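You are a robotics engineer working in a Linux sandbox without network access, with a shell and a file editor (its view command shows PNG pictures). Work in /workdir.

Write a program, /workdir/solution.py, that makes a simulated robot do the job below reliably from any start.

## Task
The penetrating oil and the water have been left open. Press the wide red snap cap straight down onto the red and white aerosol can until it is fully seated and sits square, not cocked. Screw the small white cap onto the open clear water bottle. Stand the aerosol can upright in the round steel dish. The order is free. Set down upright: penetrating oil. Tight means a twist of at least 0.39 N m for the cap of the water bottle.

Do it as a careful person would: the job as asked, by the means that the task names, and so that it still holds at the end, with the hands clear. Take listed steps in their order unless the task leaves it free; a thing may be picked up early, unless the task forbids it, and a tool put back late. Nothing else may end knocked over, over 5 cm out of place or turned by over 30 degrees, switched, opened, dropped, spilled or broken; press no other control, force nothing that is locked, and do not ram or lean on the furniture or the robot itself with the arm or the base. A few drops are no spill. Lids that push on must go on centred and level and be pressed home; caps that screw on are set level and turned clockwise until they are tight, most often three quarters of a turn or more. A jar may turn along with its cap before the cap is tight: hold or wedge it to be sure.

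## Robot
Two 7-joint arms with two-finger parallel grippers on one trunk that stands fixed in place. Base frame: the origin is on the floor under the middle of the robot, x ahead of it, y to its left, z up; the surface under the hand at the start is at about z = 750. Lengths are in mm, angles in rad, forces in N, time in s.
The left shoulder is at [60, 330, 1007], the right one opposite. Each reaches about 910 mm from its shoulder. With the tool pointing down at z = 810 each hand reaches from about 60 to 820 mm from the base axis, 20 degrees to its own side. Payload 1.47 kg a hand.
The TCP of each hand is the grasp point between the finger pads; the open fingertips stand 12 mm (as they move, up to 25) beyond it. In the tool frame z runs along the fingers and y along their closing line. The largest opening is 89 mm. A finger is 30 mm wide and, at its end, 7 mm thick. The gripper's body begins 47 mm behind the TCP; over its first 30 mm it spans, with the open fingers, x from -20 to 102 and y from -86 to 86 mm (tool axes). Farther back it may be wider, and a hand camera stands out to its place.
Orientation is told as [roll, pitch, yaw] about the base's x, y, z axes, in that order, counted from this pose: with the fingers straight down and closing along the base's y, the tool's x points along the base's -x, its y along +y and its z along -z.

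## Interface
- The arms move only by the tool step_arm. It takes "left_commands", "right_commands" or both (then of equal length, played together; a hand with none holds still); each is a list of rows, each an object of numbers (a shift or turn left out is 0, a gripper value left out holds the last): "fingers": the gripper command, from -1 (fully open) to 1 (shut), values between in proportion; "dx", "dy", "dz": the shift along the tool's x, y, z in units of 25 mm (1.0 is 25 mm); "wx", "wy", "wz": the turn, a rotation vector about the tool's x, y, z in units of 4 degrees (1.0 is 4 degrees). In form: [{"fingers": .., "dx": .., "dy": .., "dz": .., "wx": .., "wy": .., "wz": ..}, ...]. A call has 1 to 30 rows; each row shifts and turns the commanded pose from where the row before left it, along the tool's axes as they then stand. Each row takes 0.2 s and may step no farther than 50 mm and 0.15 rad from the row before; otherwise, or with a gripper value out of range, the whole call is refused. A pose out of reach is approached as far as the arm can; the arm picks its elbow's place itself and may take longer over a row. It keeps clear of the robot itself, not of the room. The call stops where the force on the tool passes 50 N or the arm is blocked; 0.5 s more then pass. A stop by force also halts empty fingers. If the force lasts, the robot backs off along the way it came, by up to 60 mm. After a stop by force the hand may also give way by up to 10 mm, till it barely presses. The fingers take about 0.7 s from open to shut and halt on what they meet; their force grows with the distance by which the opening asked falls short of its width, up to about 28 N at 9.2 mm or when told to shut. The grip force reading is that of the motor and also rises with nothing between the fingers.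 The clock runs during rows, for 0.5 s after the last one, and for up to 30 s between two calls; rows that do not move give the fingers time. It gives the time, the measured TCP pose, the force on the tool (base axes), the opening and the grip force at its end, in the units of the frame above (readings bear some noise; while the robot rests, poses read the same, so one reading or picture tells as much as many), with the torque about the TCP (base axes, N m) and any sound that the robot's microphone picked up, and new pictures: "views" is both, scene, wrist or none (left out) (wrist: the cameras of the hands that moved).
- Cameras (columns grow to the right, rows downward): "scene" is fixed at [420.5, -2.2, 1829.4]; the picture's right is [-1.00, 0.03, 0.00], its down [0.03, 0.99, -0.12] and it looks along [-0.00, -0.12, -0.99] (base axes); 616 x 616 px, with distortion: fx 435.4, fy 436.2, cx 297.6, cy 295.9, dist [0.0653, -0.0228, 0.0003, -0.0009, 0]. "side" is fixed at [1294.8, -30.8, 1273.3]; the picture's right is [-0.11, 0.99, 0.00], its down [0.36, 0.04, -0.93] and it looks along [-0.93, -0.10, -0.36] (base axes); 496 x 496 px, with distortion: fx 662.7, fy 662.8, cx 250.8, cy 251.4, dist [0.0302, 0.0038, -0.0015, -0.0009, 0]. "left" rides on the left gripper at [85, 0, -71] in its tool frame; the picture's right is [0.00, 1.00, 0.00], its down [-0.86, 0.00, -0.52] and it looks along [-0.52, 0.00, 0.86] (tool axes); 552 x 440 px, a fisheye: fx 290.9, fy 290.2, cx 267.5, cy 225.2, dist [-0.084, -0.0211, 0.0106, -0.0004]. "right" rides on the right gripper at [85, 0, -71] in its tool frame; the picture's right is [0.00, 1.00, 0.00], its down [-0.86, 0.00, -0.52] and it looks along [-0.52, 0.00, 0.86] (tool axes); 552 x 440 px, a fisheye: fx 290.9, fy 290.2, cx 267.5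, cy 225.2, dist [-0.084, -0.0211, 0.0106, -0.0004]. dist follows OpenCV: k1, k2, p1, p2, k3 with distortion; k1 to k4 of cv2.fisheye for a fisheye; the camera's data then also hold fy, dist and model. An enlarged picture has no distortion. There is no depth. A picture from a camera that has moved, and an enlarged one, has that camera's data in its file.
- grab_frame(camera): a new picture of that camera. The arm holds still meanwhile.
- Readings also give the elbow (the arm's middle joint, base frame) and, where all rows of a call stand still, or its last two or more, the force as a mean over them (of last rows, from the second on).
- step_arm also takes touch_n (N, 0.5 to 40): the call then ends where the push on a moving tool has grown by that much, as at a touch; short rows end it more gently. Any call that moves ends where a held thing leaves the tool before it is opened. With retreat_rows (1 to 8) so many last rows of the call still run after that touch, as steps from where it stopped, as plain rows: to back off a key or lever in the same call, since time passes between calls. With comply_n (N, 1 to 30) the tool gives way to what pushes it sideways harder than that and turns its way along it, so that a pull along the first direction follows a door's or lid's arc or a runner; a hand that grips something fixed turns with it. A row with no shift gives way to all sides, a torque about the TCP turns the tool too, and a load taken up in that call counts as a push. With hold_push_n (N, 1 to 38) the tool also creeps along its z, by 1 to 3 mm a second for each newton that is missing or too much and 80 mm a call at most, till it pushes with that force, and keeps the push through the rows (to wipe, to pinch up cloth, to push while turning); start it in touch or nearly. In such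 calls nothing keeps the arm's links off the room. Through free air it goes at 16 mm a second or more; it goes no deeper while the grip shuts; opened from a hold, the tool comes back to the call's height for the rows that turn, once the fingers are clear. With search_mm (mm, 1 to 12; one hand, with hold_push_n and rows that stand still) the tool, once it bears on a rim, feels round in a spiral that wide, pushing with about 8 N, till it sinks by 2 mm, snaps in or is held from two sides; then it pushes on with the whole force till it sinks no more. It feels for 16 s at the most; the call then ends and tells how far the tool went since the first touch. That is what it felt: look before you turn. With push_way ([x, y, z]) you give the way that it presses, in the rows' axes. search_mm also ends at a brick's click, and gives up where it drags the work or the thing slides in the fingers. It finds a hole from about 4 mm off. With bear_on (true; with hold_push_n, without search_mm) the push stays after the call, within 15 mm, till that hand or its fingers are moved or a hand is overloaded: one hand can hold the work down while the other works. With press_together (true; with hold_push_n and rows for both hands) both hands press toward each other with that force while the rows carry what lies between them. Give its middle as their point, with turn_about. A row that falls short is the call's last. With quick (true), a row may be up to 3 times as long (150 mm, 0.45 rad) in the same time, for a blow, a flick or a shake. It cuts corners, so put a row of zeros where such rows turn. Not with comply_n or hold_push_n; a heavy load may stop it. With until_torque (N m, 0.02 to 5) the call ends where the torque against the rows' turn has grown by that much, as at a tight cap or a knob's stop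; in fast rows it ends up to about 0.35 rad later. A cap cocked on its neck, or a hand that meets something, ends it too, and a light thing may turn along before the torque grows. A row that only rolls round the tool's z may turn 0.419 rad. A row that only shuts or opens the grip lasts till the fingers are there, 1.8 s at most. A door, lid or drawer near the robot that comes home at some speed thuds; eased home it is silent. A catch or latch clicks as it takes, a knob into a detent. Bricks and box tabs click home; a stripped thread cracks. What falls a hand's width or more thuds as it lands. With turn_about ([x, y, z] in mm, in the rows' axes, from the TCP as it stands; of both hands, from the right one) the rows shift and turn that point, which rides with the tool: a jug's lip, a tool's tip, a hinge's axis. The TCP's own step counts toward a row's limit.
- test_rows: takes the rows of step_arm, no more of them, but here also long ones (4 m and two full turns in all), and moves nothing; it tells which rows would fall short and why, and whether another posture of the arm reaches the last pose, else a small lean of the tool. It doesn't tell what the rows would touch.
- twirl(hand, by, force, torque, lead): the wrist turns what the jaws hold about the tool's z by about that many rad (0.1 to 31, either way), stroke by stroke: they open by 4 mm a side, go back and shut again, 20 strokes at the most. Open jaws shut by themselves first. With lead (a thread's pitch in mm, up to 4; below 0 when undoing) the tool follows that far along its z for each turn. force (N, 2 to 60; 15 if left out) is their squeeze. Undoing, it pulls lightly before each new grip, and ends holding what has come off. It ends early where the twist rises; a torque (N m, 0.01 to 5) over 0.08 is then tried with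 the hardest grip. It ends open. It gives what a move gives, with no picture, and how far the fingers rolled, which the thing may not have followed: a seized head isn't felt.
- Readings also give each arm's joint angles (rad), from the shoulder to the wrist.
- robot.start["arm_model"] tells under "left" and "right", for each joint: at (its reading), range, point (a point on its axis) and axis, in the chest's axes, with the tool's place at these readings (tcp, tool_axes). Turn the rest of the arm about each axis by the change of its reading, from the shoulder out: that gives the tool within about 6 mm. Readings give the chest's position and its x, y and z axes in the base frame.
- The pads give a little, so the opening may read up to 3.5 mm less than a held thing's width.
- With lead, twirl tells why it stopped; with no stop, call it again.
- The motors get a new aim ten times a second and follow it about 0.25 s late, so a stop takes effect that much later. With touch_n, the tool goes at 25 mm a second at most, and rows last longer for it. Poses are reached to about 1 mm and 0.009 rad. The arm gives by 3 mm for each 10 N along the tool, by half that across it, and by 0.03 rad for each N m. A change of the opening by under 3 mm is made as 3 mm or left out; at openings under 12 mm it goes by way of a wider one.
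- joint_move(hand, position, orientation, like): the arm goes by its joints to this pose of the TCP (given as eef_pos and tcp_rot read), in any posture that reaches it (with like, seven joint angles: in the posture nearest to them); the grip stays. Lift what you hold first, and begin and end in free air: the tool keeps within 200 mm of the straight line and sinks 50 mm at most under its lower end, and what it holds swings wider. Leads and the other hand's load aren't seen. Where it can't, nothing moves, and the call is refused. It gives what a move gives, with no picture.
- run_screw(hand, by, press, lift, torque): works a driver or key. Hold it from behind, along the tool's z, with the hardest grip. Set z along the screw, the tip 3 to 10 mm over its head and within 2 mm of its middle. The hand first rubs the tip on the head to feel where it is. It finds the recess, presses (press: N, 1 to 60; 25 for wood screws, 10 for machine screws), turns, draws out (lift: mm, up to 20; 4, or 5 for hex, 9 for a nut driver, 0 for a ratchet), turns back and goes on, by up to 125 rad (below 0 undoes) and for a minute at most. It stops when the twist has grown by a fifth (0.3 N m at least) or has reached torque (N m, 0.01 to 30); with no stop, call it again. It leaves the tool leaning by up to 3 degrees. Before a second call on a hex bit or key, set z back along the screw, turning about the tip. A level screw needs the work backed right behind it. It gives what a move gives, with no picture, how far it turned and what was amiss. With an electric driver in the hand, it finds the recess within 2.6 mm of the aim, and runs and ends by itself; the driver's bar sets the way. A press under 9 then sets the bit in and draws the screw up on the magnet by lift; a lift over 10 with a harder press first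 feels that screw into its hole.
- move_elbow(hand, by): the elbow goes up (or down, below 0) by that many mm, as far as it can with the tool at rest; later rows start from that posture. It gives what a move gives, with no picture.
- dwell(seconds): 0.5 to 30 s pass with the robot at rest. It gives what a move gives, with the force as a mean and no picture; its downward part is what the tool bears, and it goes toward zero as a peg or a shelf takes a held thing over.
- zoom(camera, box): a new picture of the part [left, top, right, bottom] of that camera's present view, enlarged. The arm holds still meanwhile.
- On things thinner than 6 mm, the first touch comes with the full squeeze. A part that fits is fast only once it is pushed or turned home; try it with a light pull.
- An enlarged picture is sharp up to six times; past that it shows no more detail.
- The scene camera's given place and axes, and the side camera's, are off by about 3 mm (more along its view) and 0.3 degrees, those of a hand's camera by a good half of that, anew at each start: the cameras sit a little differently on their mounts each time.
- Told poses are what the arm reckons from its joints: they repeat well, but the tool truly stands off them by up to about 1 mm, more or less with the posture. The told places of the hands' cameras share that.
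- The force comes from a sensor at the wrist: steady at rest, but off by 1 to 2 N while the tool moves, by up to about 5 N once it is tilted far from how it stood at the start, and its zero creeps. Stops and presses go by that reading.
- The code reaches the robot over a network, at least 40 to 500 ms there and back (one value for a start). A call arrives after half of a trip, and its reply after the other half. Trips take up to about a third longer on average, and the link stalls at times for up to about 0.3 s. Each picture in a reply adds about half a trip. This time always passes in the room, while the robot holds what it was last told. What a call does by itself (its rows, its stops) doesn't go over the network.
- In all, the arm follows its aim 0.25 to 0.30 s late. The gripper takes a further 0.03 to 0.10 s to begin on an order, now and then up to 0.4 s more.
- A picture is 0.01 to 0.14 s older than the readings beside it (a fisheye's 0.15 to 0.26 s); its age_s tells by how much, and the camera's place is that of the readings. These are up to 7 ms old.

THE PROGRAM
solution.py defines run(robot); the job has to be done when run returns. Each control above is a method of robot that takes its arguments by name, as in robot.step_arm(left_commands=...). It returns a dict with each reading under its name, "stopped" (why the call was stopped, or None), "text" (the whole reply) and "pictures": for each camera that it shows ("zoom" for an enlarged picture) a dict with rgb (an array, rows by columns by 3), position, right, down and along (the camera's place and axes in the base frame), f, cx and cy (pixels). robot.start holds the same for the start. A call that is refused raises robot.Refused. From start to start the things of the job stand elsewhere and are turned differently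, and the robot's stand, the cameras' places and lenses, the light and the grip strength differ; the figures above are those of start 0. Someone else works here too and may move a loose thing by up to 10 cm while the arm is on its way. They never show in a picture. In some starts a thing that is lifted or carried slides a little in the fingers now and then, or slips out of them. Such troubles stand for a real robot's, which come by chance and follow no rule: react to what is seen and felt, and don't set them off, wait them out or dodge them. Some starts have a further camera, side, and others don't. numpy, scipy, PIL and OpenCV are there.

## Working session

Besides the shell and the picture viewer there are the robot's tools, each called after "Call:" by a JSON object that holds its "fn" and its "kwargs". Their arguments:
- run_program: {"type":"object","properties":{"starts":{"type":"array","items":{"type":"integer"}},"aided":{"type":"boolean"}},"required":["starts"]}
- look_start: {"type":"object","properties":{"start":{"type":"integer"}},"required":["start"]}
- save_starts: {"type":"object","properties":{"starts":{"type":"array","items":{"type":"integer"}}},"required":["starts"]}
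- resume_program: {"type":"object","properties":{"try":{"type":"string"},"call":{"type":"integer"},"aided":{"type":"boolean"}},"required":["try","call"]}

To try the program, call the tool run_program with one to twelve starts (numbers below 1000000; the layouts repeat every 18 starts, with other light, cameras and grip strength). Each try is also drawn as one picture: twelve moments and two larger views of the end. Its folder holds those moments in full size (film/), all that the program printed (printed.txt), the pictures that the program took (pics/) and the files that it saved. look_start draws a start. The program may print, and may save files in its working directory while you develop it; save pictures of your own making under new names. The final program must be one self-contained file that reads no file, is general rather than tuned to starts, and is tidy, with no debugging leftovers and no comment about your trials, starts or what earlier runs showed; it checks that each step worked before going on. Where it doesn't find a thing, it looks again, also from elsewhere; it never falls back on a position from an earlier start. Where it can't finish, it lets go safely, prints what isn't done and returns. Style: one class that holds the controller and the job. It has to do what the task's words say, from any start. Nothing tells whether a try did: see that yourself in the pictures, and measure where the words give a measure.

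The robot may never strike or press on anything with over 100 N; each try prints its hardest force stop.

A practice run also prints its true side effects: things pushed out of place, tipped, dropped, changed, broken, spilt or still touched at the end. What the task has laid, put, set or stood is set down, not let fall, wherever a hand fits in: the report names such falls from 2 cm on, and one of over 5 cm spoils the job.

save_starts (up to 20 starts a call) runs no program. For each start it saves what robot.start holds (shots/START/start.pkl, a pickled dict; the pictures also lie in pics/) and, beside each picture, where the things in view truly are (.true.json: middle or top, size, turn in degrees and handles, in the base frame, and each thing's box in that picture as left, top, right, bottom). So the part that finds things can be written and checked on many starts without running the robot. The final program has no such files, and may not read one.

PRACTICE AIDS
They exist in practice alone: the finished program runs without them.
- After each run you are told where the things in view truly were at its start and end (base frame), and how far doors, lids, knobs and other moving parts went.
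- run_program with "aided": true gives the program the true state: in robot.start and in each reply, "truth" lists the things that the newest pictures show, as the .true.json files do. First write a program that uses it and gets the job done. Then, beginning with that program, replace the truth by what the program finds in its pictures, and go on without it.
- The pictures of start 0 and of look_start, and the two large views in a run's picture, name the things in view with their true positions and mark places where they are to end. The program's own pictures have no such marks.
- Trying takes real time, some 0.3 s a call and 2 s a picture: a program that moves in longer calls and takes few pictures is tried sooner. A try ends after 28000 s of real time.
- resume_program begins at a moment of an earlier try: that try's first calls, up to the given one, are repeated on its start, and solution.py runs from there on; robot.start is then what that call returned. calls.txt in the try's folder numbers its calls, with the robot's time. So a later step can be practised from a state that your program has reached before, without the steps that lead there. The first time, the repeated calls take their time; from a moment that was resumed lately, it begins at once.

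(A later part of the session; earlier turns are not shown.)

```bash
cd /workdir; sed -n 1,420p dev/job.py
```

```text
"""Cap the water bottle, snap the lid onto the oil can and stand the can in the dish.

The job is a loop: survey the table, do one step, check it, clear the hands.  A step that goes wrong
raises RuntimeError; the hands then let go safely and the next survey shows what is left to do.

Lengths are in mm, angles in rad, forces in N.  A tool pose is (x, y, z, heading, tilt): the fingers lean
by the tilt from straight down toward the heading and always close along a level line.
"""
from types import SimpleNamespace

import cv2
import numpy as np
from scipy import ndimage
from scipy.spatial.transform import Rotation

HANDS = ('left', 'right')
TABLE = 750.0
UP = np.array([0.0, 0.0, 1.0])
RISE = np.array([0.0, 0.0, 1.0, 0.0, 0.0])
SPIN = np.array([0.0, 0.0, 0.0, 1.0, 0.0])
TOOL_DOWN = np.diag([-1.0, 1.0, -1.0])
OPEN = 89.0
CELL = 4.0
TABLE_GRID = np.stack(np.mgrid[120:1100:CELL, -640:640:CELL, TABLE:TABLE + 1], -1)[:, :, 0]

# Each thing as steps of (radius, height of the step's top) from its foot up.
PROFILES = {
    'can': ((32.5, 136), (17, 161)),
    'lid': ((33, 45.5),),
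    'capped can': ((33, 176),),
    'bottle': ((31, 145), (22, 165), (16, 188)),
    'cap': ((16, 16),),
    'capped bottle': ((31, 145), (22, 165), (16, 192)),
    'dish': ((75, 42),),
}
# Height over the support's foot at which a thing's foot rests on it.
SEATS = {'can': 131.0, 'bottle': 179.0, 'dish': 14.0}
# How far off the middle of its seat, and how high over it, a thing may come to rest.
PLAY = {'can': (6, 7), 'bottle': (8, 4.5), 'dish': (18, 14)}
# Grasps of an upright thing: tilt in degrees, TCP height over the foot, TCP setback from the axis, cost.
GRASPS = {
    'cap': ((0, 29.5, 0, 0), (22, 32, 0, 1), (40, 32.5, 0, 2), (-22, 32, 0, 1.5), (-33, 32.5, 0, 2.5)),
    'lid': ((35, 31, 0, 0), (20, 31, 0, 1), (50, 32, 0, 0.7), (0, 31, 0, 2), (-25, 31, 0, 4)),
    'can': ((0, 122, 0, 2), (65, 90, 7, 0), (78, 86, 4, 0.5)),
    'capped can': ((0, 136, 0, 0), (65, 92, 7, 0), (78, 88, 4, 0.5)),
    'bottle': ((-68, 112, -5, 0), (-58, 122, -9, 1), (-78, 118, -3, 0.5)),
    'capped bottle': ((-68, 112, -5, 0), (-58, 122, -9, 1), (-78, 118, -3, 0.5)),
}
# Quarter turns about the closing line that stand up a fallen thing: first and last tilt in degrees.
TUMBLES = {'cap': ((-33, 57), (57, -33)), 'lid': ((-33, 57), (57, -33)),
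           'can': ((-25, 65), (25, -65)), 'capped can': ((-25, 65), (25, -65))}
# Colour cues: weights on the change of log red, green and blue across an outline; a single one takes any change.
RED, WHITE, PALE, LIGHT = (2.2, -3.2, 1.0), (-0.5, 0, 2.2), (-2.5, 0, 2.5), (0.7, 0.8, 0.9)
DARK, EDGE, FAINT = (-0.7, -0.3, 0), 1.4, 6.0
# What a thing shows, as cones: heights of the ends, radii there, cue, how far in the cue holds, weight.
LOOKS = {
    'can': ((0, 121, 32.5, 32.5, EDGE, 3, 3), (156, 160, 8, 8, LIGHT, 5, 2), (149, 149, 16, 16, EDGE, 1.5, 1)),
    'lid': ((0, 46, 32.5, 31, RED, 4, 1),),
    'capped can': ((133, 177, 32, 31, RED, 5, 2), (0, 125, 32.5, 32.5, EDGE, 3, 1)),
    'bottle': ((172, 173, 16, 16, WHITE, 1.5, 2), (173, 173, 12.5, 12.5, WHITE, -1.5, 2), (0, 136, 31, 31, PALE, 6, 1)),
    'cap': ((0, 16, 16, 16, WHITE, 11, 1),),
    'capped bottle': ((173, 192, 16, 16, WHITE, 11, 3), (0, 136, 31, 31, PALE, 6, 1)),
    'dish': ((42, 42, 75, 75, PALE, 25, 1), (42, 42, 75, 75, LIGHT, 1.5, 1)),
}
HELD_LOOKS = {
    'cap': ((0, 15.5, 15.7, 15.7, FAINT, 1, 1), (15.5, 15.5, 15.3, 15.3, FAINT, 1, 1)),
    'bottle': ((172, 173, 16, 16, LIGHT, 1.5, 1), (173, 173, 12.5, 12.5, LIGHT, -1.5, 1)),
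    'lid': ((0, 46, 31.5, 29.5, RED, 20, 1),),
    'capped can': ((132, 176, 32, 30, RED, 10, 1), (0, 121, 32.5, 32.5, EDGE, 3, 1)),
}
# The least match at which a thing counts as seen.
SEEN = {'can': 0.5, 'lid': 0.66, 'capped can': 0.51, 'bottle': 0.5, 'cap': 0.75, 'capped bottle': 0.6, 'dish': 0.38}
# The corners of an open finger's outline as the hand camera sees it, in tool axes.
FINGER = np.array([(-15.7, 45.2, -22), (-15.7, 45.3, 11.7), (12.3, 45, 11), (14.3, 47.2, 11.2), (14.3, 52.3, 10.8),
                   (14.3, 53.8, -25)])
THREAD_PITCH = 3.5
TIGHT, TIGHT_ENOUGH = 0.55, 0.45
LID_PRESS = 40.0
ROUNDS, FAILURES = 40, 8


class Job:
    """The controller and the job."""

    def __init__(self, robot):
        self.robot = robot
        self.now = robot.start
        self.pictures = {}
        self.mounts = {hand: SimpleNamespace(centre=np.zeros(3), score=0.35) for hand in HANDS}
        self.scene_error = np.zeros(3)
        self.random = np.random.default_rng(0)
        self.arms = {hand: self.arm_model(hand) for hand in HANDS}
        self.aim = {hand: self.tool(hand) for hand in HANDS}
        self.things, self.earlier = {}, {}
        self.clearing = None
        self.load = None
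        self.sounds = ''
        self.turned = 0.0
        self.snapped = False
        self.tight = False
        for hand in HANDS:
            self.calibrate(hand, robot.start['pictures'][hand])

    # ------------------------------------------------------------------ geometry

    @staticmethod
    def bearing(heading):
        """Level unit vectors."""
        return np.stack([np.cos(heading), np.sin(heading), np.zeros_like(heading)], -1)

    def frame(self, pose):
        """The tool's axes, as columns, at these poses."""
        ahead, tilt = self.bearing(pose[..., 3]), pose[..., 4:5]
        x = np.cos(tilt) * ahead + np.sin(tilt) * UP
        z = np.sin(tilt) * ahead - np.cos(tilt) * UP
        return np.stack([x, np.cross(z, x), z], -1)

    @staticmethod
    def between(path, step, turn):
        """The paths (..., poses, 5) with poses filled in, at most a step and a turn apart."""
        filled = [path[..., :1, :]]
        for i in range(path.shape[-2] - 1):
            first, change = path[..., i:i + 1, :], np.diff(path[..., i:i + 2, :], axis=-2)
            need = max(np.linalg.norm(change[..., :3], axis=-1).max() / step,
                       np.linalg.norm(change[..., 3:], axis=-1).max() / turn)
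            count = int(np.ceil(need - 1e-6))
            filled.append(first + change * np.linspace(0, 1, count + 1)[1:, None])
        return np.concatenate(filled, -2)

    @staticmethod
    def size(name):
        """A thing's radius and height."""
        return PROFILES[name][0][0], PROFILES[name][-1][1]

    def rest_height(self, name, axis):
        """How high a thing's centre is over what it stands or lies on."""
        radius, height = self.size(name)
        return height / 2 if abs(axis[2]) > 0.7 else radius

    def foot(self, name):
        """The place under a thing's centre on which it rests."""
        return self.things[name].centre - UP * self.rest_height(name, self.things[name].axis)

    def upright(self, name):
        return self.things[name].axis[2] > 0.9

    def lying(self, name):
        return abs(self.things[name].axis[2]) < 0.7

    def need(self, *names):
        for name in names:
            if name not in self.things:
                raise RuntimeError(f'the {name} is nowhere to be seen')

    # ------------------------------------------------------------------ kinematics

    def arm_model(self, hand):
        model = self.now['arm_model'][hand]
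        chest, axes = np.array(self.now['chest position']), np.array(self.now['chest axes'])
        points = np.array(model['point']) @ axes + chest
        lines = np.array(model['axis']) @ axes
        low, high = np.array(model['range']).T
        return SimpleNamespace(
            at=np.array(model['at']), low=low, high=high, points=points, shoulder=points[1],
            lines=lines / np.linalg.norm(lines, axis=1, keepdims=True),
            tcp=np.array(model['tcp']) @ axes + chest, frame=(np.array(model['tool_axes']) @ axes).T)

    def forward(self, hand, postures):
        """Tool places and axes, joint places and axes, and Jacobians for many postures."""
        arm = self.arms[hand]
        turn, shift = np.tile(np.eye(3), (len(postures), 1, 1)), np.zeros((len(postures), 3))
        points, lines = [], []
        for point, line, angle in zip(arm.points, arm.lines, (postures - arm.at).T):
            points.append(turn @ point + shift)
            lines.append(turn @ line)
            turn = turn @ Rotation.from_rotvec(np.outer(angle, line)).as_matrix()
            shift = points[-1] - turn @ point
        tcp, points, lines = turn @ arm.tcp + shift, np.stack(points, 1), np.stack(lines, 1)
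        jacobian = np.concatenate([np.cross(lines, tcp[:, None] - points) / 300, lines], 2).swapaxes(1, 2)
        return SimpleNamespace(tcp=tcp, frame=turn @ arm.frame, points=points, lines=lines, jacobian=jacobian)

    def inverse(self, hand, poses, postures, rounds):
        """Walk the postures to the poses by least joint motion, as the arm does; tell which arrived."""
        arm, frames = self.arms[hand], self.frame(poses)
        for _ in range(rounds):
            state = self.forward(hand, postures)
            trace = np.einsum('nij,nij->n', state.frame, frames)
            twist = np.cross(state.frame, frames, axis=1).sum(2) / np.sqrt(np.maximum(1 + trace, 1e-4))[:, None]
            error = np.hstack([(poses[:, :3] - state.tcp) / 300, twist])
            miss = np.linalg.norm(error, axis=1, keepdims=True)
            error *= 0.5 / np.maximum(miss, 0.5)
            across = state.jacobian.swapaxes(1, 2)
            step = across @ np.linalg.solve(state.jacobian @ across + 1e-3 * np.eye(6), error[..., None])
            postures = np.clip(postures + step[..., 0], arm.low, arm.high)
        return postures, miss[:, 0] < 0.006

    # ------------------------------------------------------------------ clearances

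    @staticmethod
    def fingertip(width):
        """How far beyond the TCP the fingers end at an opening."""
        return 25.5 - 13.5 * (width / OPEN) ** 2.8

    def hand_balls(self, width):
        """The hand as balls (x, y, z, radius) in tool axes: 8 for the fingers, then the body, the wrist last."""
        side, tip = width / 2, self.fingertip(width)
        finger = np.array([(7, side + 4, tip - 8, 10), (-7, side + 4, tip - 8, 10),
                           (0, side + 7, tip - 28, 16), (0, side + 15, tip - 50, 14)])
        pair = np.array([(0, 42 + 0.4 * width, -35 - 0.35 * width, 12), (0, 30, -68, 24),
                         (0, 22, -95, 31), (0, 10, -130, 38)])
        middle = [(0, 0, -68, 24), (-42, 0, -91, 22), (-42, 0, -109, 22), (92, 0, -83, 24), (60, 0, -108, 14),
                  (0, 0, -170, 42), (0, 0, -210, 40), (0, 0, -245, 40)]
        mirror = (1, -1, 1, 1)
        return np.vstack([finger, finger * mirror, pair, pair * mirror, middle])

    @staticmethod
    def placed(balls, places, frames):
        """Balls given in tool axes, in the base frame for each tool place."""
        centres = balls[..., :3] @ frames.swapaxes(-1, -2) + places[..., None, :]
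        return np.concatenate([centres, np.broadcast_to(balls[..., 3:], centres.shape[:-1] + (1,))], -1)

    @staticmethod
    def arm_balls(state):
        """The upper arm (4 balls), the forearm (6) and the wrist (2) for each posture."""
        shoulder, elbow, wrist = state.points[:, 1], state.points[:, 3], state.points[:, 5]
        back = state.lines[:, 4] * np.sign(np.sum((elbow - wrist) * state.lines[:, 4], 1, keepdims=True))
        balls = [(shoulder + (elbow - shoulder) * part, 62) for part in (0, 0.33, 0.66, 1)]
        balls += [(wrist + back * length, 55) for length in (342, 275, 205, 155, 100, 50)]
        balls += [(wrist + state.lines[:, 5] * side, 45) for side in (-25, 25)]
        return np.stack([np.c_[centre, np.full(len(centre), radius)] for centre, radius in balls], 1)

    def body_balls(self, hand, posture):
        state = self.forward(hand, np.atleast_2d(posture))
        return np.hstack([self.arm_balls(state), self.placed(self.hand_balls(OPEN), state.tcp, state.frame)])

    def posts(self, skip):
        """The things as upright cylinders (x, y, radius, top)."""
        posts = [(0, 0, 40, 2000)]
        for name, thing in self.things.items():
            if name in skip:
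                continue
            radius, height = self.size(name)
            if self.lying(name):
                posts += [(*(thing.centre + thing.axis * along)[:2], 1.2 * radius, TABLE + 2 * radius)
                          for along in np.linspace(-0.35, 0.35, 4) * height]
            else:
                posts += [(*thing.centre[:2], step, self.foot(name)[2] + top) for step, top in PROFILES[name]]
        return posts

    @staticmethod
    def ramp(value, easy, least):
        """No cost from easy up, rising to 6 at the least value allowed."""
        return np.where(value < least, np.inf, 6 * (np.maximum(easy - value, 0) / (easy - least)) ** 2)

    def room_cost(self, balls, skip=(), easy=40):
        """The cost of each set of balls for its nearness to the things and for passing low over clutter."""
        x, y, z, radius = np.moveaxis(balls.reshape(len(balls), -1, 4), -1, 0).astype(np.float32)
        gap = np.full(len(balls), np.inf)
        for post_x, post_y, post_radius, top in self.posts(skip):
            out, over = np.hypot(x - post_x, y - post_y) - post_radius, z - top
            distance = np.where((out > 0) & (over > 0), np.hypot(out, over), np.maximum(out, over))
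            gap = np.minimum(gap, (distance - radius).min(1))
        within = np.clip((radius + 15 - self.free_room(x, y)) / 40, 0, 1)
        low = np.clip((TABLE + 220 - z + radius) / 150, 0, 1)
        return self.ramp(gap, easy, 8) + 5 * (within * low).max(1) + 15 * (within * low).mean(1)

    @staticmethod
    def ball_gap(balls, others):
        """The least gap between each set of balls (postures, balls, 4) and the other balls."""
        gap = np.full(len(balls), np.inf)
        for other in np.moveaxis(others, -2, 0):
            other = other[..., None, :]
            distance = np.linalg.norm(balls[..., :3] - other[..., :3], axis=-1) - balls[..., 3] - other[..., 3]
            gap = np.minimum(gap, distance.min(1))
        return gap

    def posture_cost(self, hand, postures, others, steered=True):
        """The cost of postures for strain and for nearness to the room, the own body and the other arm."""
        arm, state = self.arms[hand], self.forward(hand, postures)
        links, tool = self.arm_balls(state), self.placed(self.hand_balls(OPEN), state.tcp, state.frame)
        moving = np.hstack([links[:, 4:], tool[:, 8:]])
        column = np.array([(*(arm.shoulder - UP * depth), 70) for depth in (0, 80, 160, 240)])
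        own = np.minimum(self.ball_gap(moving[:, 3:], column), self.ball_gap(tool[:, :-3], links[:, :8]))
        slack = np.minimum(postures - arm.low, arm.high - postures).min(1)
        agility = np.linalg.eigvalsh(state.jacobian @ state.jacobian.swapaxes(1, 2))[:, 0].clip(0) ** 0.5
        strain = (self.ramp(slack, 0.55, 0.15) + self.ramp(agility, 0.24, 0.09)
                  + self.ramp(state.points[:, 3, 2] - arm.shoulder[2], 200, 40)) if steered else 0
        return (strain + self.ramp(own, 70, 20)
                + self.ramp(self.ball_gap(np.hstack([links, tool]), others), 60, 12)
                + self.ramp((moving[..., 2] - moving[..., 3]).min(1) - TABLE, 30, 8)
                + self.room_cost(links[:, 2:], easy=80))

    def sweep_cost(self, paths, balls, skip):
        """The room cost of balls, given in tool axes, along each path."""
        poses = self.between(paths, 45, 0.4)
        return self.room_cost(self.placed(balls, poses[..., :3], self.frame(poses)), skip)

    # ------------------------------------------------------------------ planning

    def other_arm(self, hand):
        other = HANDS[hand == 'left']
        return self.body_balls(other, self.joints(other))[0]

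    def choose(self, hand, paths, costs, others=None):
        """Of many tool paths, the cheapest that the arm can follow, with the postures along it; or None."""
        arm = self.arms[hand]
        others = self.other_arm(hand) if others is None else others
        wrist = paths[..., :3] - 247 * self.frame(paths)[..., 2]
        stretch = np.linalg.norm(wrist - arm.shoulder, axis=-1)
        rough = costs + self.ramp(-stretch.max(1), -600, -720) + self.ramp(stretch.min(1), 300, 150)
        index = np.argsort(rough)[:min(120, np.isfinite(rough).sum())].repeat(6)
        if not len(index):
            return None
        poses = self.between(paths[index], 90, 0.45)
        postures = self.random.uniform((-1.5, -0.5, -1, 1.2, -2.3, -0.8, -2.5), (1.5, 0.5, 1, 1.9, 2.3, 1.7, 2.5),
                                       (len(index), 7))
        worst, trail = np.zeros(len(index)), np.zeros(poses.shape[:2] + (7,))
        for i in range(poses.shape[1]):
            alive = np.flatnonzero(np.isfinite(worst))
            if not len(alive):
                return None
            postures[alive], arrived = self.inverse(hand, poses[alive, i], postures[alive], 5 if i else 30)
            cost = np.where(arrived, self.posture_cost(hand, postures[alive], others), np.inf)
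            worst[alive], trail[:, i] = np.maximum(worst[alive], cost), postures
        total = costs[index] + worst + 0.25 * np.linalg.norm(trail[:, 0] - self.joints(hand), axis=1)
        best = total.argmin()
        if not np.isfinite(total[best]):
            return None
        return SimpleNamespace(hand=hand, path=paths[index[best]], postures=trail[best], cost=total[best])

    @staticmethod
    def cheapest(plans):
        return min((plan for plan in plans if plan), key=lambda plan: plan.cost, default=None)

    def headings(self, name, count):
        """Random headings at which the fingers close across a thing's axis."""
        if self.lying(name):
            return np.arctan2(*self.things[name].axis[1::-1]) + self.random.choice((0, np.pi), count)
        return self.random.uniform(-np.pi, np.pi, count)

    def grasps(self, name, count, steep=False):
        """Random grasp poses for a thing, and their costs."""
        styles = GRASPS[name][:1] if steep else GRASPS[name]
        if self.lying(name):
            styles = [(tilt, max(self.size(name)[0] + 8, 33), 0, 0) for tilt in (0, 25)]
        tilt, height, setback, cost = self.random.choice(styles, count).T
        heading = self.headings(name, count)
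        places = self.foot(name) + np.outer(height, UP) - setback[:, None] * self.bearing(heading)
        return np.c_[places, heading, np.radians(tilt)], cost

    def opening(self, name):
        return min(OPEN, 2 * self.size(name)[0] + 24)

    def load_balls(self, name, grasps):
        """The thing's surface as small balls in the tool axes of each grasp."""
        foot, top = np.split(self.rings(name, self.things[name], 0)[::2], 2)
        points = np.vstack([foot, (foot + top) / 2, top])
        local = (points - grasps[:, None, :3]) @ self.frame(grasps)
        return np.concatenate([local, np.zeros(local.shape[:2] + (1,))], -1)[:, None]

    def plan_carry(self, name, grasps, goals, lifts, costs, support=None, aside=0.0, hands=HANDS, others=None):
        """The best way to carry a thing from one of the grasps to its goal pose, at its lift over the grasp.

        The path's poses: entry, hover, grasp, lifted, raised, beside the goal, over it, goal, exit.
        """
        hover = grasps.copy()
        hover[:, 2] = self.things[name].centre[2] + self.rest_height(name, self.things[name].axis) + 55
        over = goals.copy()
        over[:, 2] = grasps[:, 2] + lifts
        beside = over - aside * np.c_[self.bearing(over[:, 3]), np.zeros((len(over), 2))]
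        lifted = grasps + np.minimum(lifts, 30)[:, None] * RISE
        lean = self.random.choice((0, 0.5), len(grasps)) * (lifts > 100)
        raised = grasps + lifts[:, None] * RISE
        raised += lean[:, None] * (beside - raised)
        entry, leave = raised.copy(), goals.copy()
        entry[:, 2] = np.maximum(hover[:, 2], TABLE + 200)
        entry[:, 4] = grasps[:, 4]
        leave[:, 2] = np.maximum(goals[:, 2] + hover[:, 2] - grasps[:, 2], TABLE + 200)
        paths = np.stack([entry, hover, grasps, lifted, raised, beside, over, goals, leave], 1)
        hand = self.hand_balls(self.opening(name))
        costs = (costs + np.linalg.norm(np.diff(paths[:, 2:8, :3], axis=1), axis=2).sum(1) / 150
                 + 0.5 * np.abs(goals[:, 3] - grasps[:, 3])
                 + np.maximum(self.sweep_cost(paths[:, :7], hand, [name]),
                              self.sweep_cost(paths[:, 6:], hand, [name, support]))
                 + self.sweep_cost(paths[:, 3:7], self.load_balls(name, grasps), [name]) / 3)
        plan = self.cheapest(self.choose(hand, paths, costs, others) for hand in hands)
        if plan:
            plan.name, plan.thing = name, self.things[name]
        return plan

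    def moved_grasps(self, name, grasps, feet, turn=None):
        """The poses that the grasps have when the thing rests on these feet, turned as given or at random."""
        turn = self.random.uniform(-1.3, 1.3, len(grasps)) if turn is None else np.full(len(grasps), turn)
        offsets = Rotation.from_rotvec(np.outer(turn, UP)).apply(grasps[:, :3] - self.foot(name))
        return np.c_[feet + offsets, grasps[:, 3] + turn, grasps[:, 4]]

    def plan_onto(self, name, support, aside, steep, **options):
        """The best way to set a thing on its support."""
        grasps, costs = self.grasps(name, 700, steep)
        goals = self.moved_grasps(name, grasps, self.foot(support) + SEATS[support] * UP)
        lift = self.foot(support)[2] + self.size(support)[1] + 20 - self.foot(name)[2]
        lifts = np.full(len(grasps), max(lift, 20))
        return self.plan_carry(name, grasps, goals, lifts, costs, support, aside, **options)

    def free_spots(self, name, count, wish):
        """Random bare spots on the table for a thing, and their costs; wish gives a further cost of places."""
        centres = np.array([thing.centre for thing in self.things.values()])
        low, high = centres.min(0) + (50, -120, 0), centres.max(0) + (60, 120, 0)
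        spots = self.random.uniform(low, high, (4000, 3)) * (1, 1, 0) + TABLE * UP
        radius = self.size(name)[0]
        costs = wish(spots) + self.ramp(self.free_room(spots[:, 0], spots[:, 1]) - radius, 50, 12)
        for other in self.things:
            if other != name:
                gap = self.far(spots, other) - radius - self.size(other)[0]
                costs += self.ramp(gap, 130 if self.size(other)[1] > 100 else 45, 20)
        best = self.random.choice(np.argsort(costs)[:150], count)
        return spots[best], costs[best]

    def far(self, spots, name):
        """How far places are from a thing."""
```

```bash
cd /workdir; sed -n 420,830p dev/job.py
```

```text
        """How far places are from a thing."""
        return np.hypot(*(spots - self.things[name].centre)[..., :2].T)

    def reach_cost(self, spots, hands=HANDS):
        """The cost of places for being hard to reach from straight above."""
        reach = np.min([np.hypot(*(spots - self.arms[hand].shoulder)[:, :2].T) for hand in hands], 0)
        return self.ramp(-reach, -520, -640)

    def plan_shift(self, name, wish, turn=None):
        """The best way to set a thing on a bare spot."""
        grasps, costs = self.grasps(name, 1500)
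        spots, spot_costs = self.free_spots(name, len(grasps), wish)
        lifts = self.random.choice((18, 18, 65, 205), len(grasps))
        goals = self.moved_grasps(name, grasps, spots, turn)
        return self.plan_carry(name, grasps, goals, lifts, costs + spot_costs + lifts / 25)

    def plan_tumble(self, name):
        """The best way to turn a fallen thing a quarter turn toward upright, the fingertips clear of the table."""
        thing, count, (radius, height) = self.things[name], 1500, self.size(name)
        first, last = np.radians(self.random.choice(TUMBLES[name], count).T)
        heading = self.random.uniform(-np.pi, np.pi, count)
        if self.lying(name):
            heading = np.arctan2(*thing.axis[1::-1]) + np.pi * (last < first)
        before = self.rest_height(name, thing.axis)
        after = radius + height / 2 - before
        spots, costs = self.free_spots(name, count, lambda spots: self.reach_cost(spots) + self.far(spots, name) / 40)
        grasps = np.c_[np.tile(thing.centre, (count, 1)), heading, first]
        goals = np.c_[spots + after * UP, heading + self.random.uniform(-3, 3, count), last]
        offset = 0
        for poses, room in ((grasps, before - 2), (goals, after - 1.5)):
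            up = self.frame(poses)[:, 2]
            sag = 15 * np.abs(up[:, :1]) - self.fingertip(2 * radius) * up[:, 2:]
            offset = offset + up * np.maximum(sag - room, 8)
        for poses in (grasps, goals):
            poses[:, :3] += np.einsum('nij,nj->ni', self.frame(poses), offset)
        lifts = np.hypot(radius, height / 2) + 12 - before + self.random.choice((0, 45), count)
        return self.plan_carry(name, grasps, goals, lifts, costs + lifts / 25)

    def plan_stand_up(self, name):
        """A quarter turn of a fallen thing, or else a shift, after which it stands or can be turned further."""
        for turn in (None, None, 0, 1.5, -1.5, 0.75, -0.75, 2.3, -2.3, 3):
            plan = self.plan_tumble(name) if turn is None else self.plan_shift(name, self.reach_cost, turn)
            if plan:
                self.things[name] = self.carried(plan, plan.path[7, :3], self.frame(plan.path[7]))
                promising = self.upright(name) or self.plan_tumble(name)
                self.things[name] = plan.thing
                if promising:
                    return plan
        return None

    def plan_press(self):
        """The best way to bring the fingertips over the lid on the can."""
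        top = self.foot('capped can') + (self.size('capped can')[1] + 50) * UP
        tilts = np.radians(self.random.choice((0, 20, 35, 50), 120))
        poses = np.c_[np.tile(top, (120, 1)), self.random.uniform(-np.pi, np.pi, 120), tilts]
        paths = np.stack([poses, poses - 35 * RISE], 1)
        return self.cheapest(self.choose(hand, paths, tilts) for hand in HANDS)

    def plan_hold(self, name, turner, holder):
        """Plans for one hand to watch and turn over the bottle's neck and for the other to hold the bottle."""
        foot = self.foot(name)
        outward = np.arctan2(*(foot - self.arms[turner].shoulder)[1::-1])
        turns = [(265, 1.57), (265, -1.57), (207, -1.57), (207, 1.57)]
        path = np.array([(*(foot + height * UP), outward + turn, 0) for height, turn in turns])
        watch = self.choose(turner, np.tile(path, (8, 1, 1)), np.zeros(8))
        if not watch:
            return None
        grasps, costs = self.grasps(name, 400)
        ready = grasps + 85 * np.c_[self.bearing(grasps[:, 3]), np.zeros((len(grasps), 2))]
        paths = np.stack([ready + 150 * RISE, ready, grasps], 1)
        costs = costs + self.sweep_cost(paths, self.hand_balls(OPEN), [name])
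        if 'cap' in self.things:
            column = np.array([(*(self.things['cap'].centre + height * UP), 55) for height in range(40, 260, 50)])
            tool = self.placed(self.hand_balls(OPEN), grasps[:, :3], self.frame(grasps))
            costs += self.ramp(self.ball_gap(tool, column), 70, 10)
        turning = self.body_balls(turner, watch.postures[::3])
        hold = self.choose(holder, paths, costs, turning[:, list(range(12)) + [-3, -2, -1]].reshape(-1, 4))
        if not hold:
            return None
        plan = SimpleNamespace(watch=watch, hold=hold, carry=None, cost=watch.cost + hold.cost)
        if 'cap' in self.things:
            holding = self.body_balls(holder, hold.postures[-1])[0]
            plan.carry = self.plan_onto('cap', 'bottle', 15, True, hands=[turner], others=holding)
            plan.cost += plan.carry.cost if plan.carry else np.inf
        return plan

    # ------------------------------------------------------------------ moving

    def joints(self, hand):
        return np.array(self.now[hand + '_joint angles'])

    def tool(self, hand):
        """The measured place and axes of the tool."""
        turn = Rotation.from_euler('xyz', self.now[hand + '_tcp_rot']).as_matrix()
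        return np.array(self.now[hand + '_eef_pos']), turn @ TOOL_DOWN

    def pose(self, hand, near=0.0):
        """The commanded pose, with its heading within half a turn of the given one."""
        place, frame = self.aim[hand]
        heading = np.arctan2(frame[0, 1], -frame[1, 1])
        heading = near + (heading - near + np.pi) % (2 * np.pi) - np.pi
        return np.r_[place, heading, np.arctan2(frame[2, 0], -frame[2, 2])]

    def force(self, hand):
        """The tool's downward push."""
        return self.now[hand + '_ft_force'][2]

    def note(self, reply):
        """Keep a reply's readings; tell why the call was stopped, if it was."""
        self.now = reply
        self.sounds += str(reply.get('heard') or '')
        return reply['stopped']

    def step(self, hand, rows, **options):
        stopped = self.note(self.robot.step_arm(**{hand + '_commands': rows}, **options))
        if stopped:
            self.aim[hand] = self.tool(hand)
        if stopped and ('left the tool' in stopped or not options):
            raise RuntimeError(f'the {hand} hand was {stopped}')
        return bool(stopped)

    def move(self, hand, *poses, step=40.0, turn=0.12, rest=0, **options):
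        """Go through the poses in straight lines; with options, tell whether they stopped the hand."""
        path = self.between(np.vstack([self.pose(hand, poses[0][3]), *poses]), step, turn)[1:]
        aims = [self.aim[hand]] + list(zip(path[:, :3], self.frame(path)))
        rows = []
        for (place, frame), (next_place, next_frame) in zip(aims, aims[1:]):
            twist = Rotation.from_matrix(frame.T @ next_frame).as_rotvec(degrees=True)
            values = np.r_[(next_place - place) @ frame / 25, twist / 4]
            rows.append(dict(zip(('dx', 'dy', 'dz', 'wx', 'wy', 'wz'), values.tolist())))
        rows += [{}] * rest
        for first in range(0, len(rows), 30):
            if self.step(hand, rows[first:first + 30], **options):
                return True
        self.aim[hand] = aims[-1]
        place, frame = self.tool(hand)
        if np.linalg.norm(place - aims[-1][0]) > 10 + abs(self.force(hand)) or abs(frame - aims[-1][1]).max() > 0.15:
            self.aim[hand] = self.tool(hand)
            raise RuntimeError(f'the {hand} hand fell short of its aim')
        return False

    def creep(self, hand, *poses):
        """Go through the poses slowly, where nothing should be touched."""
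        if self.move(hand, *poses, step=15, touch_n=6):
            raise RuntimeError(f'the {hand} hand touched something on its way')

    def lower(self, hand, pose, margin):
        """Come down from a margin over the pose till the hand bears on something; tell how high over the pose."""
        self.move(hand, pose + margin * RISE)
        if not self.move(hand, pose - 12 * RISE, step=3, touch_n=3.5):
            raise RuntimeError(f'the {hand} hand found nothing to bear on')
        return self.tool(hand)[0][2] - pose[2]

    def fingers(self, hand, width):
        self.step(hand, [{'fingers': float(np.clip(1 - 2 * width / OPEN, -1, 1))}])

    def check_grip(self, hand, name):
        width = self.now[hand + '_width'] - 2 * self.size(name)[0]
        if not (-8.5 if name.endswith('can') else -13) < width < 3:
            raise RuntimeError(f'the {hand} hand does not hold the {name}')

    def grip(self, hand, name):
        """Grip with the full force; the fingers stay wide of the can's nozzle even if the can slips."""
        self.fingers(hand, 54 if name.endswith('can') else 0)
        self.check_grip(hand, name)

    def travel(self, hand, posture, pose=None):
        """Go by the joints to a posture, round whatever is in the way."""
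        arm, start = self.arms[hand], self.joints(hand)
        if np.abs(posture - start).max() > 0.02:
            vias = (start + posture) / 2 + self.random.normal(size=(160, 7)) * np.linspace(0, 0.7, 160)[:, None]
            vias = np.vstack([np.clip(vias, arm.low + 0.2, arm.high - 0.2), self.parked(hand)])
            parts = np.linspace(0, 1, 17)[1:, None]
            ways = np.hstack([start + parts * (vias - start)[:, None], vias[:, None] + parts * (posture - vias)[:, None]])
            flat = ways.reshape(-1, 7)
            state = self.forward(hand, flat)
            tool = self.placed(self.hand_balls(OPEN), state.tcp, state.frame)
            strain = self.posture_cost(hand, flat, self.other_arm(hand), False).reshape(len(vias), -1)
            strain[:, :2] = np.minimum(strain[:, :2], 30)
            room = self.room_cost(tool, easy=90) + self.ramp((tool[..., 2] - tool[..., 3]).min(1) - TABLE, 230, 60)
            totals = (4 * (strain + room.reshape(strain.shape)).mean(1)
                      + np.linalg.norm(vias - start, axis=1) + np.linalg.norm(posture - vias, axis=1))
            if np.isinf(totals.min()):
                raise RuntimeError(f'the {hand} arm has no clear way')
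            via = vias[totals.argmin()]
            for first, last in ((start, via), (via, posture)):
                count = int(np.abs(last - first).max() / 0.9) + 1
                for knot in np.linspace(first, last, count + 1)[1:]:
                    self.jump(hand, knot)
        if pose is not None:
            self.move(hand, pose, rest=1)

    def jump(self, hand, posture):
        state = self.forward(hand, posture[None])
        place, frame = state.tcp[0], state.frame[0]
        angles = Rotation.from_matrix(frame @ TOOL_DOWN).as_euler('xyz')
        stopped = self.note(self.robot.joint_move(hand=hand, position=place.tolist(), orientation=angles.tolist(),
                                                  like=posture.tolist()))
        self.aim[hand] = self.tool(hand)
        if stopped:
            raise RuntimeError(f'the {hand} arm was {stopped}')

    def parked(self, hand):
        """A posture high at the arm's own side, out of the scene camera's sight of the table."""
        shoulder = self.arms[hand].shoulder
        side = np.sign(shoulder[1])
        pose = np.r_[shoulder + (250, 190 * side, 130), 0.65 * side, 0]
        return self.inverse(hand, pose[None], np.array([[0, 0, 0, 1.5, 0, 1.5, 0.0]]), 30)[0][0]

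    def withdraw(self, hand):
        """Open a hand, lift it straight up till it is over everything near it, and park it."""
        if self.now[hand + '_width'] < OPEN - 3:
            self.fingers(hand, OPEN)
        pose, balls = self.pose(hand), self.placed(self.hand_balls(OPEN), *self.tool(hand))
        tops = [top for x, y, _, top in self.posts(())[1:] if np.hypot(x - pose[0], y - pose[1]) < 220]
        height = max([TABLE + 150] + tops) + 30 - (balls[:, 2] - balls[:, 3]).min()
        if height > 5:
            self.attempt(self.move, hand, pose + min(height, 40) * RISE, step=10)
            self.attempt(self.move, hand, pose + height * RISE, step=30)
        self.travel(hand, self.parked(hand))

    def clear_hands(self):
        """Put back any load and withdraw the hands, first the one whose wrist is higher."""
        if self.load:
            self.attempt(self.put_back)
        first, second = sorted(HANDS, key=lambda hand: -self.forward(hand, self.joints(hand)[None]).points[0, 5, 2])
        cleared = self.attempt(self.withdraw, first)
        self.withdraw(second)
        if not cleared:
            self.withdraw(first)

    # ------------------------------------------------------------------ carrying

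    def follow(self, hand, name):
        """Look at a thing from the hand; the change that poses planned for it need.

        A small miss is the scene camera's own error, so it goes for all things.
        """
        known, found = self.things[name], self.inspect(hand, name)
        miss = found.centre - known.centre
        if np.linalg.norm(miss) < 35:
            self.scene_error -= miss
            for thing in self.things.values():
                thing.centre = thing.centre + miss
        if np.linalg.norm(miss) > 25:
            raise RuntimeError(f'the {name} has been moved')
        self.things[name] = found
        return np.r_[miss, np.cross(known.axis, found.axis)[2], 0]

    def fetch(self, plan):
        """Take the plan's thing and bring it beside its goal."""
        hand, name = plan.hand, plan.name
        self.fingers(hand, self.opening(name))
        self.travel(hand, plan.postures[0], plan.path[0])
        self.creep(hand, plan.path[1])
        plan.path = plan.path + self.follow(hand, name)
        self.move(hand, plan.path[1], rest=1)
        self.creep(hand, plan.path[2])
        self.grip(hand, name)
        plan.thing, self.load = self.things.pop(name), plan
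        self.move(hand, *plan.path[3:6])
        self.check_grip(hand, name)

    def put_back(self):
        """Set a thing that is still in the hand down where it was taken."""
        plan, self.load = self.load, None
        self.check_grip(plan.hand, plan.name)
        reached = 3 + np.linalg.norm(plan.path[3:7, :3] - self.tool(plan.hand)[0], axis=1).argmin()
        pose = self.pose(plan.hand, plan.path[reached, 3])
        pose[2] = max(pose[2], plan.path[reached, 2])
        self.move(plan.hand, pose, *plan.path[reached:2:-1], step=25)
        self.lower(plan.hand, plan.path[2], plan.path[3, 2] - plan.path[2, 2])
        self.things[plan.name] = plan.thing

    def set_down(self, name, foot):
        """Note that the load now stands on a foot, as the named thing."""
        self.load = None
        self.things[name] = SimpleNamespace(centre=foot + self.size(name)[1] / 2 * UP, axis=UP)

    def carried(self, plan, place, frame):
        """Where the plan's thing is for a place and axes of the tool, if it has not slid in the fingers."""
        turn = frame @ self.frame(plan.path[2]).T
        return SimpleNamespace(centre=place + turn @ (plan.thing.centre - plan.path[2, :3]), axis=turn @ plan.thing.axis)

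    def held_pose(self, plan, foot):
        """The tool pose that stands the held thing on a foot, from where the hand camera sees it held."""
        place, frame = self.tool(plan.hand)
        held = self.inspect_held(plan.hand, plan.name, self.carried(plan, place, frame))
        offset = (held.centre - held.axis * self.size(plan.name)[1] / 2 - place) @ frame
        return np.r_[foot - self.frame(plan.path[7]) @ offset, plan.path[7, 3:]]

    def set_onto(self, plan, support):
        """Carry a thing onto its support, looking at both before and at the thing after; it stays in the hand."""
        hand, (off, high) = plan.hand, PLAY[support]
        self.fetch(plan)
        if support == 'bottle':
            self.things[support] = self.inspect_neck(hand)
        else:
            self.follow(hand, support)
        seat, rim = self.foot(support) + SEATS[support] * UP, self.size(support)[1] - SEATS[support]
        for _ in range(3):
            goal = self.held_pose(plan, seat)
            over = goal + (rim + 15) * RISE
            self.move(hand, self.pose(hand, goal[3]) * (1 - RISE) + over * RISE, over)
            self.check_grip(hand, plan.name)
            if self.lower(hand, goal, rim + 6) > high and support == 'bottle':
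                self.step(hand, [{}] * 3, hold_push_n=8, search_mm=6)
                self.aim[hand] = self.tool(hand)
            self.check_grip(hand, plan.name)
            self.look(hand)
            miss = self.tool(hand)[0] - self.held_pose(plan, seat)[:3]
            if np.hypot(*miss[:2]) < off and miss[2] < high:
                return
            self.move(hand, self.pose(hand, goal[3]) * (1 - RISE) + over * RISE, step=10)
            self.check_grip(hand, plan.name)
            self.look(hand)
        raise RuntimeError(f'the {plan.name} does not go onto the {support}')

    def carry(self, plan):
        """Carry a thing to a bare spot, if there is a plan for it."""
        if not plan:
            raise RuntimeError('no way is open for the next step')
        self.fetch(plan)
        self.lower(plan.hand, plan.path[7], min(plan.path[6, 2] - plan.path[7, 2], 35))
        self.check_grip(plan.hand, plan.name)
        self.load, self.things[plan.name] = None, self.carried(plan, *self.tool(plan.hand))

    def bring_near(self, name, other, distance):
        """Set an upright thing on a bare spot in easy reach, about a distance from another thing."""
        self.carry(self.plan_shift(name, lambda spots: self.reach_cost(spots)
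                                   + np.abs(self.far(spots, other) - distance) / 20))

    # ------------------------------------------------------------------ the can

    def press_lid(self, hand, pose):
        """From a pose over the lid, press its middle with the shut fingertips, ever harder, till it snaps home."""
        self.move(hand, pose, rest=1)
        self.follow(hand, 'capped can')
        self.fingers(hand, 0)
        fingertip = np.array([-14 if pose[4] > 0.05 else 14 if pose[4] < -0.05 else 0, 0, 25.5])
        top = self.foot('capped can') + self.size('capped can')[1] * UP
        pose = np.r_[top - self.frame(pose) @ fingertip, pose[3:]]
        self.move(hand, pose + 15 * RISE, rest=3)
        idle = self.force(hand)
        if abs(self.lower(hand, pose, 12)) > 8:
            raise RuntimeError('the lid does not sit down on the can')
        touch = self.tool(hand)[0]
        for _ in range(20):
            if self.force(hand) - idle > (22 if 'snap' in self.sounds else LID_PRESS):
                break
            drift = self.tool(hand)[0] - touch
            self.move(hand, self.pose(hand) - np.r_[0.7 * drift[:2], 2.5, 0, 0], rest=2)
        self.snapped = 'snap' in self.sounds
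        self.move(hand, pose + 25 * RISE, step=8)
        if not self.snapped:
            raise RuntimeError('the lid has not snapped home')

    def close_can(self):
        """One step toward a can with its lid pressed home."""
        names = ['capped can'] if 'capped can' in self.things else ['can', 'lid']
        self.need(*names)
        for name in names:
            if not self.upright(name):
                return self.carry(self.plan_stand_up(name))
        if names == ['capped can']:
            plan = self.plan_press()
            if not plan:
                raise RuntimeError('the lid on the can is out of reach')
            self.travel(plan.hand, plan.postures[0])
            return self.press_lid(plan.hand, plan.path[0])
        plan = self.plan_onto('lid', 'can', 85, False)
        if not plan:
            return self.bring_near(*self.random.permutation(names).tolist(), 170)
        self.sounds, self.snapped = '', False
        self.set_onto(plan, 'can')
        self.set_down('capped can', self.foot('can'))
        del self.things['can']
        self.fingers(plan.hand, OPEN)
        return self.press_lid(plan.hand, self.pose(plan.hand) + 65 * RISE)

    def can_in_dish(self):
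        return ('capped can' in self.things and 'dish' in self.things and self.upright('capped can')
                and self.far(self.things['capped can'].centre, 'dish') < 28)

    def stand_can(self):
        """One step toward the capped can upright in the dish."""
        self.need('capped can', 'dish')
        if not self.upright('capped can'):
            return self.carry(self.plan_stand_up('capped can'))
        near = self.far(self.things['capped can'].centre, 'dish') < 260
        plan = near and self.plan_onto('capped can', 'dish', 115, True)
        if not plan:
            return self.bring_near('capped can', 'dish', 100)
        self.set_onto(plan, 'dish')
        return self.set_down('capped can', self.foot('dish') + SEATS['dish'] * UP)

    # ------------------------------------------------------------------ the bottle

    def hold_bottle(self, name, plan):
        """Take hold of the bottle from the side while the other hand watches it from above."""
        turner, holder = plan.watch.hand, plan.hold.hand
        entry, ready, grasp = plan.hold.path
        self.travel(holder, plan.hold.postures[0], entry)
        self.creep(holder, ready)
        self.travel(turner, plan.watch.postures[0], plan.watch.path[0])
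        change = self.follow(turner, name)
        self.move(holder, ready + change)
        self.creep(holder, grasp + change)
        self.grip(holder, name)
        if plan.carry:
            plan.carry.path = plan.carry.path + change
```

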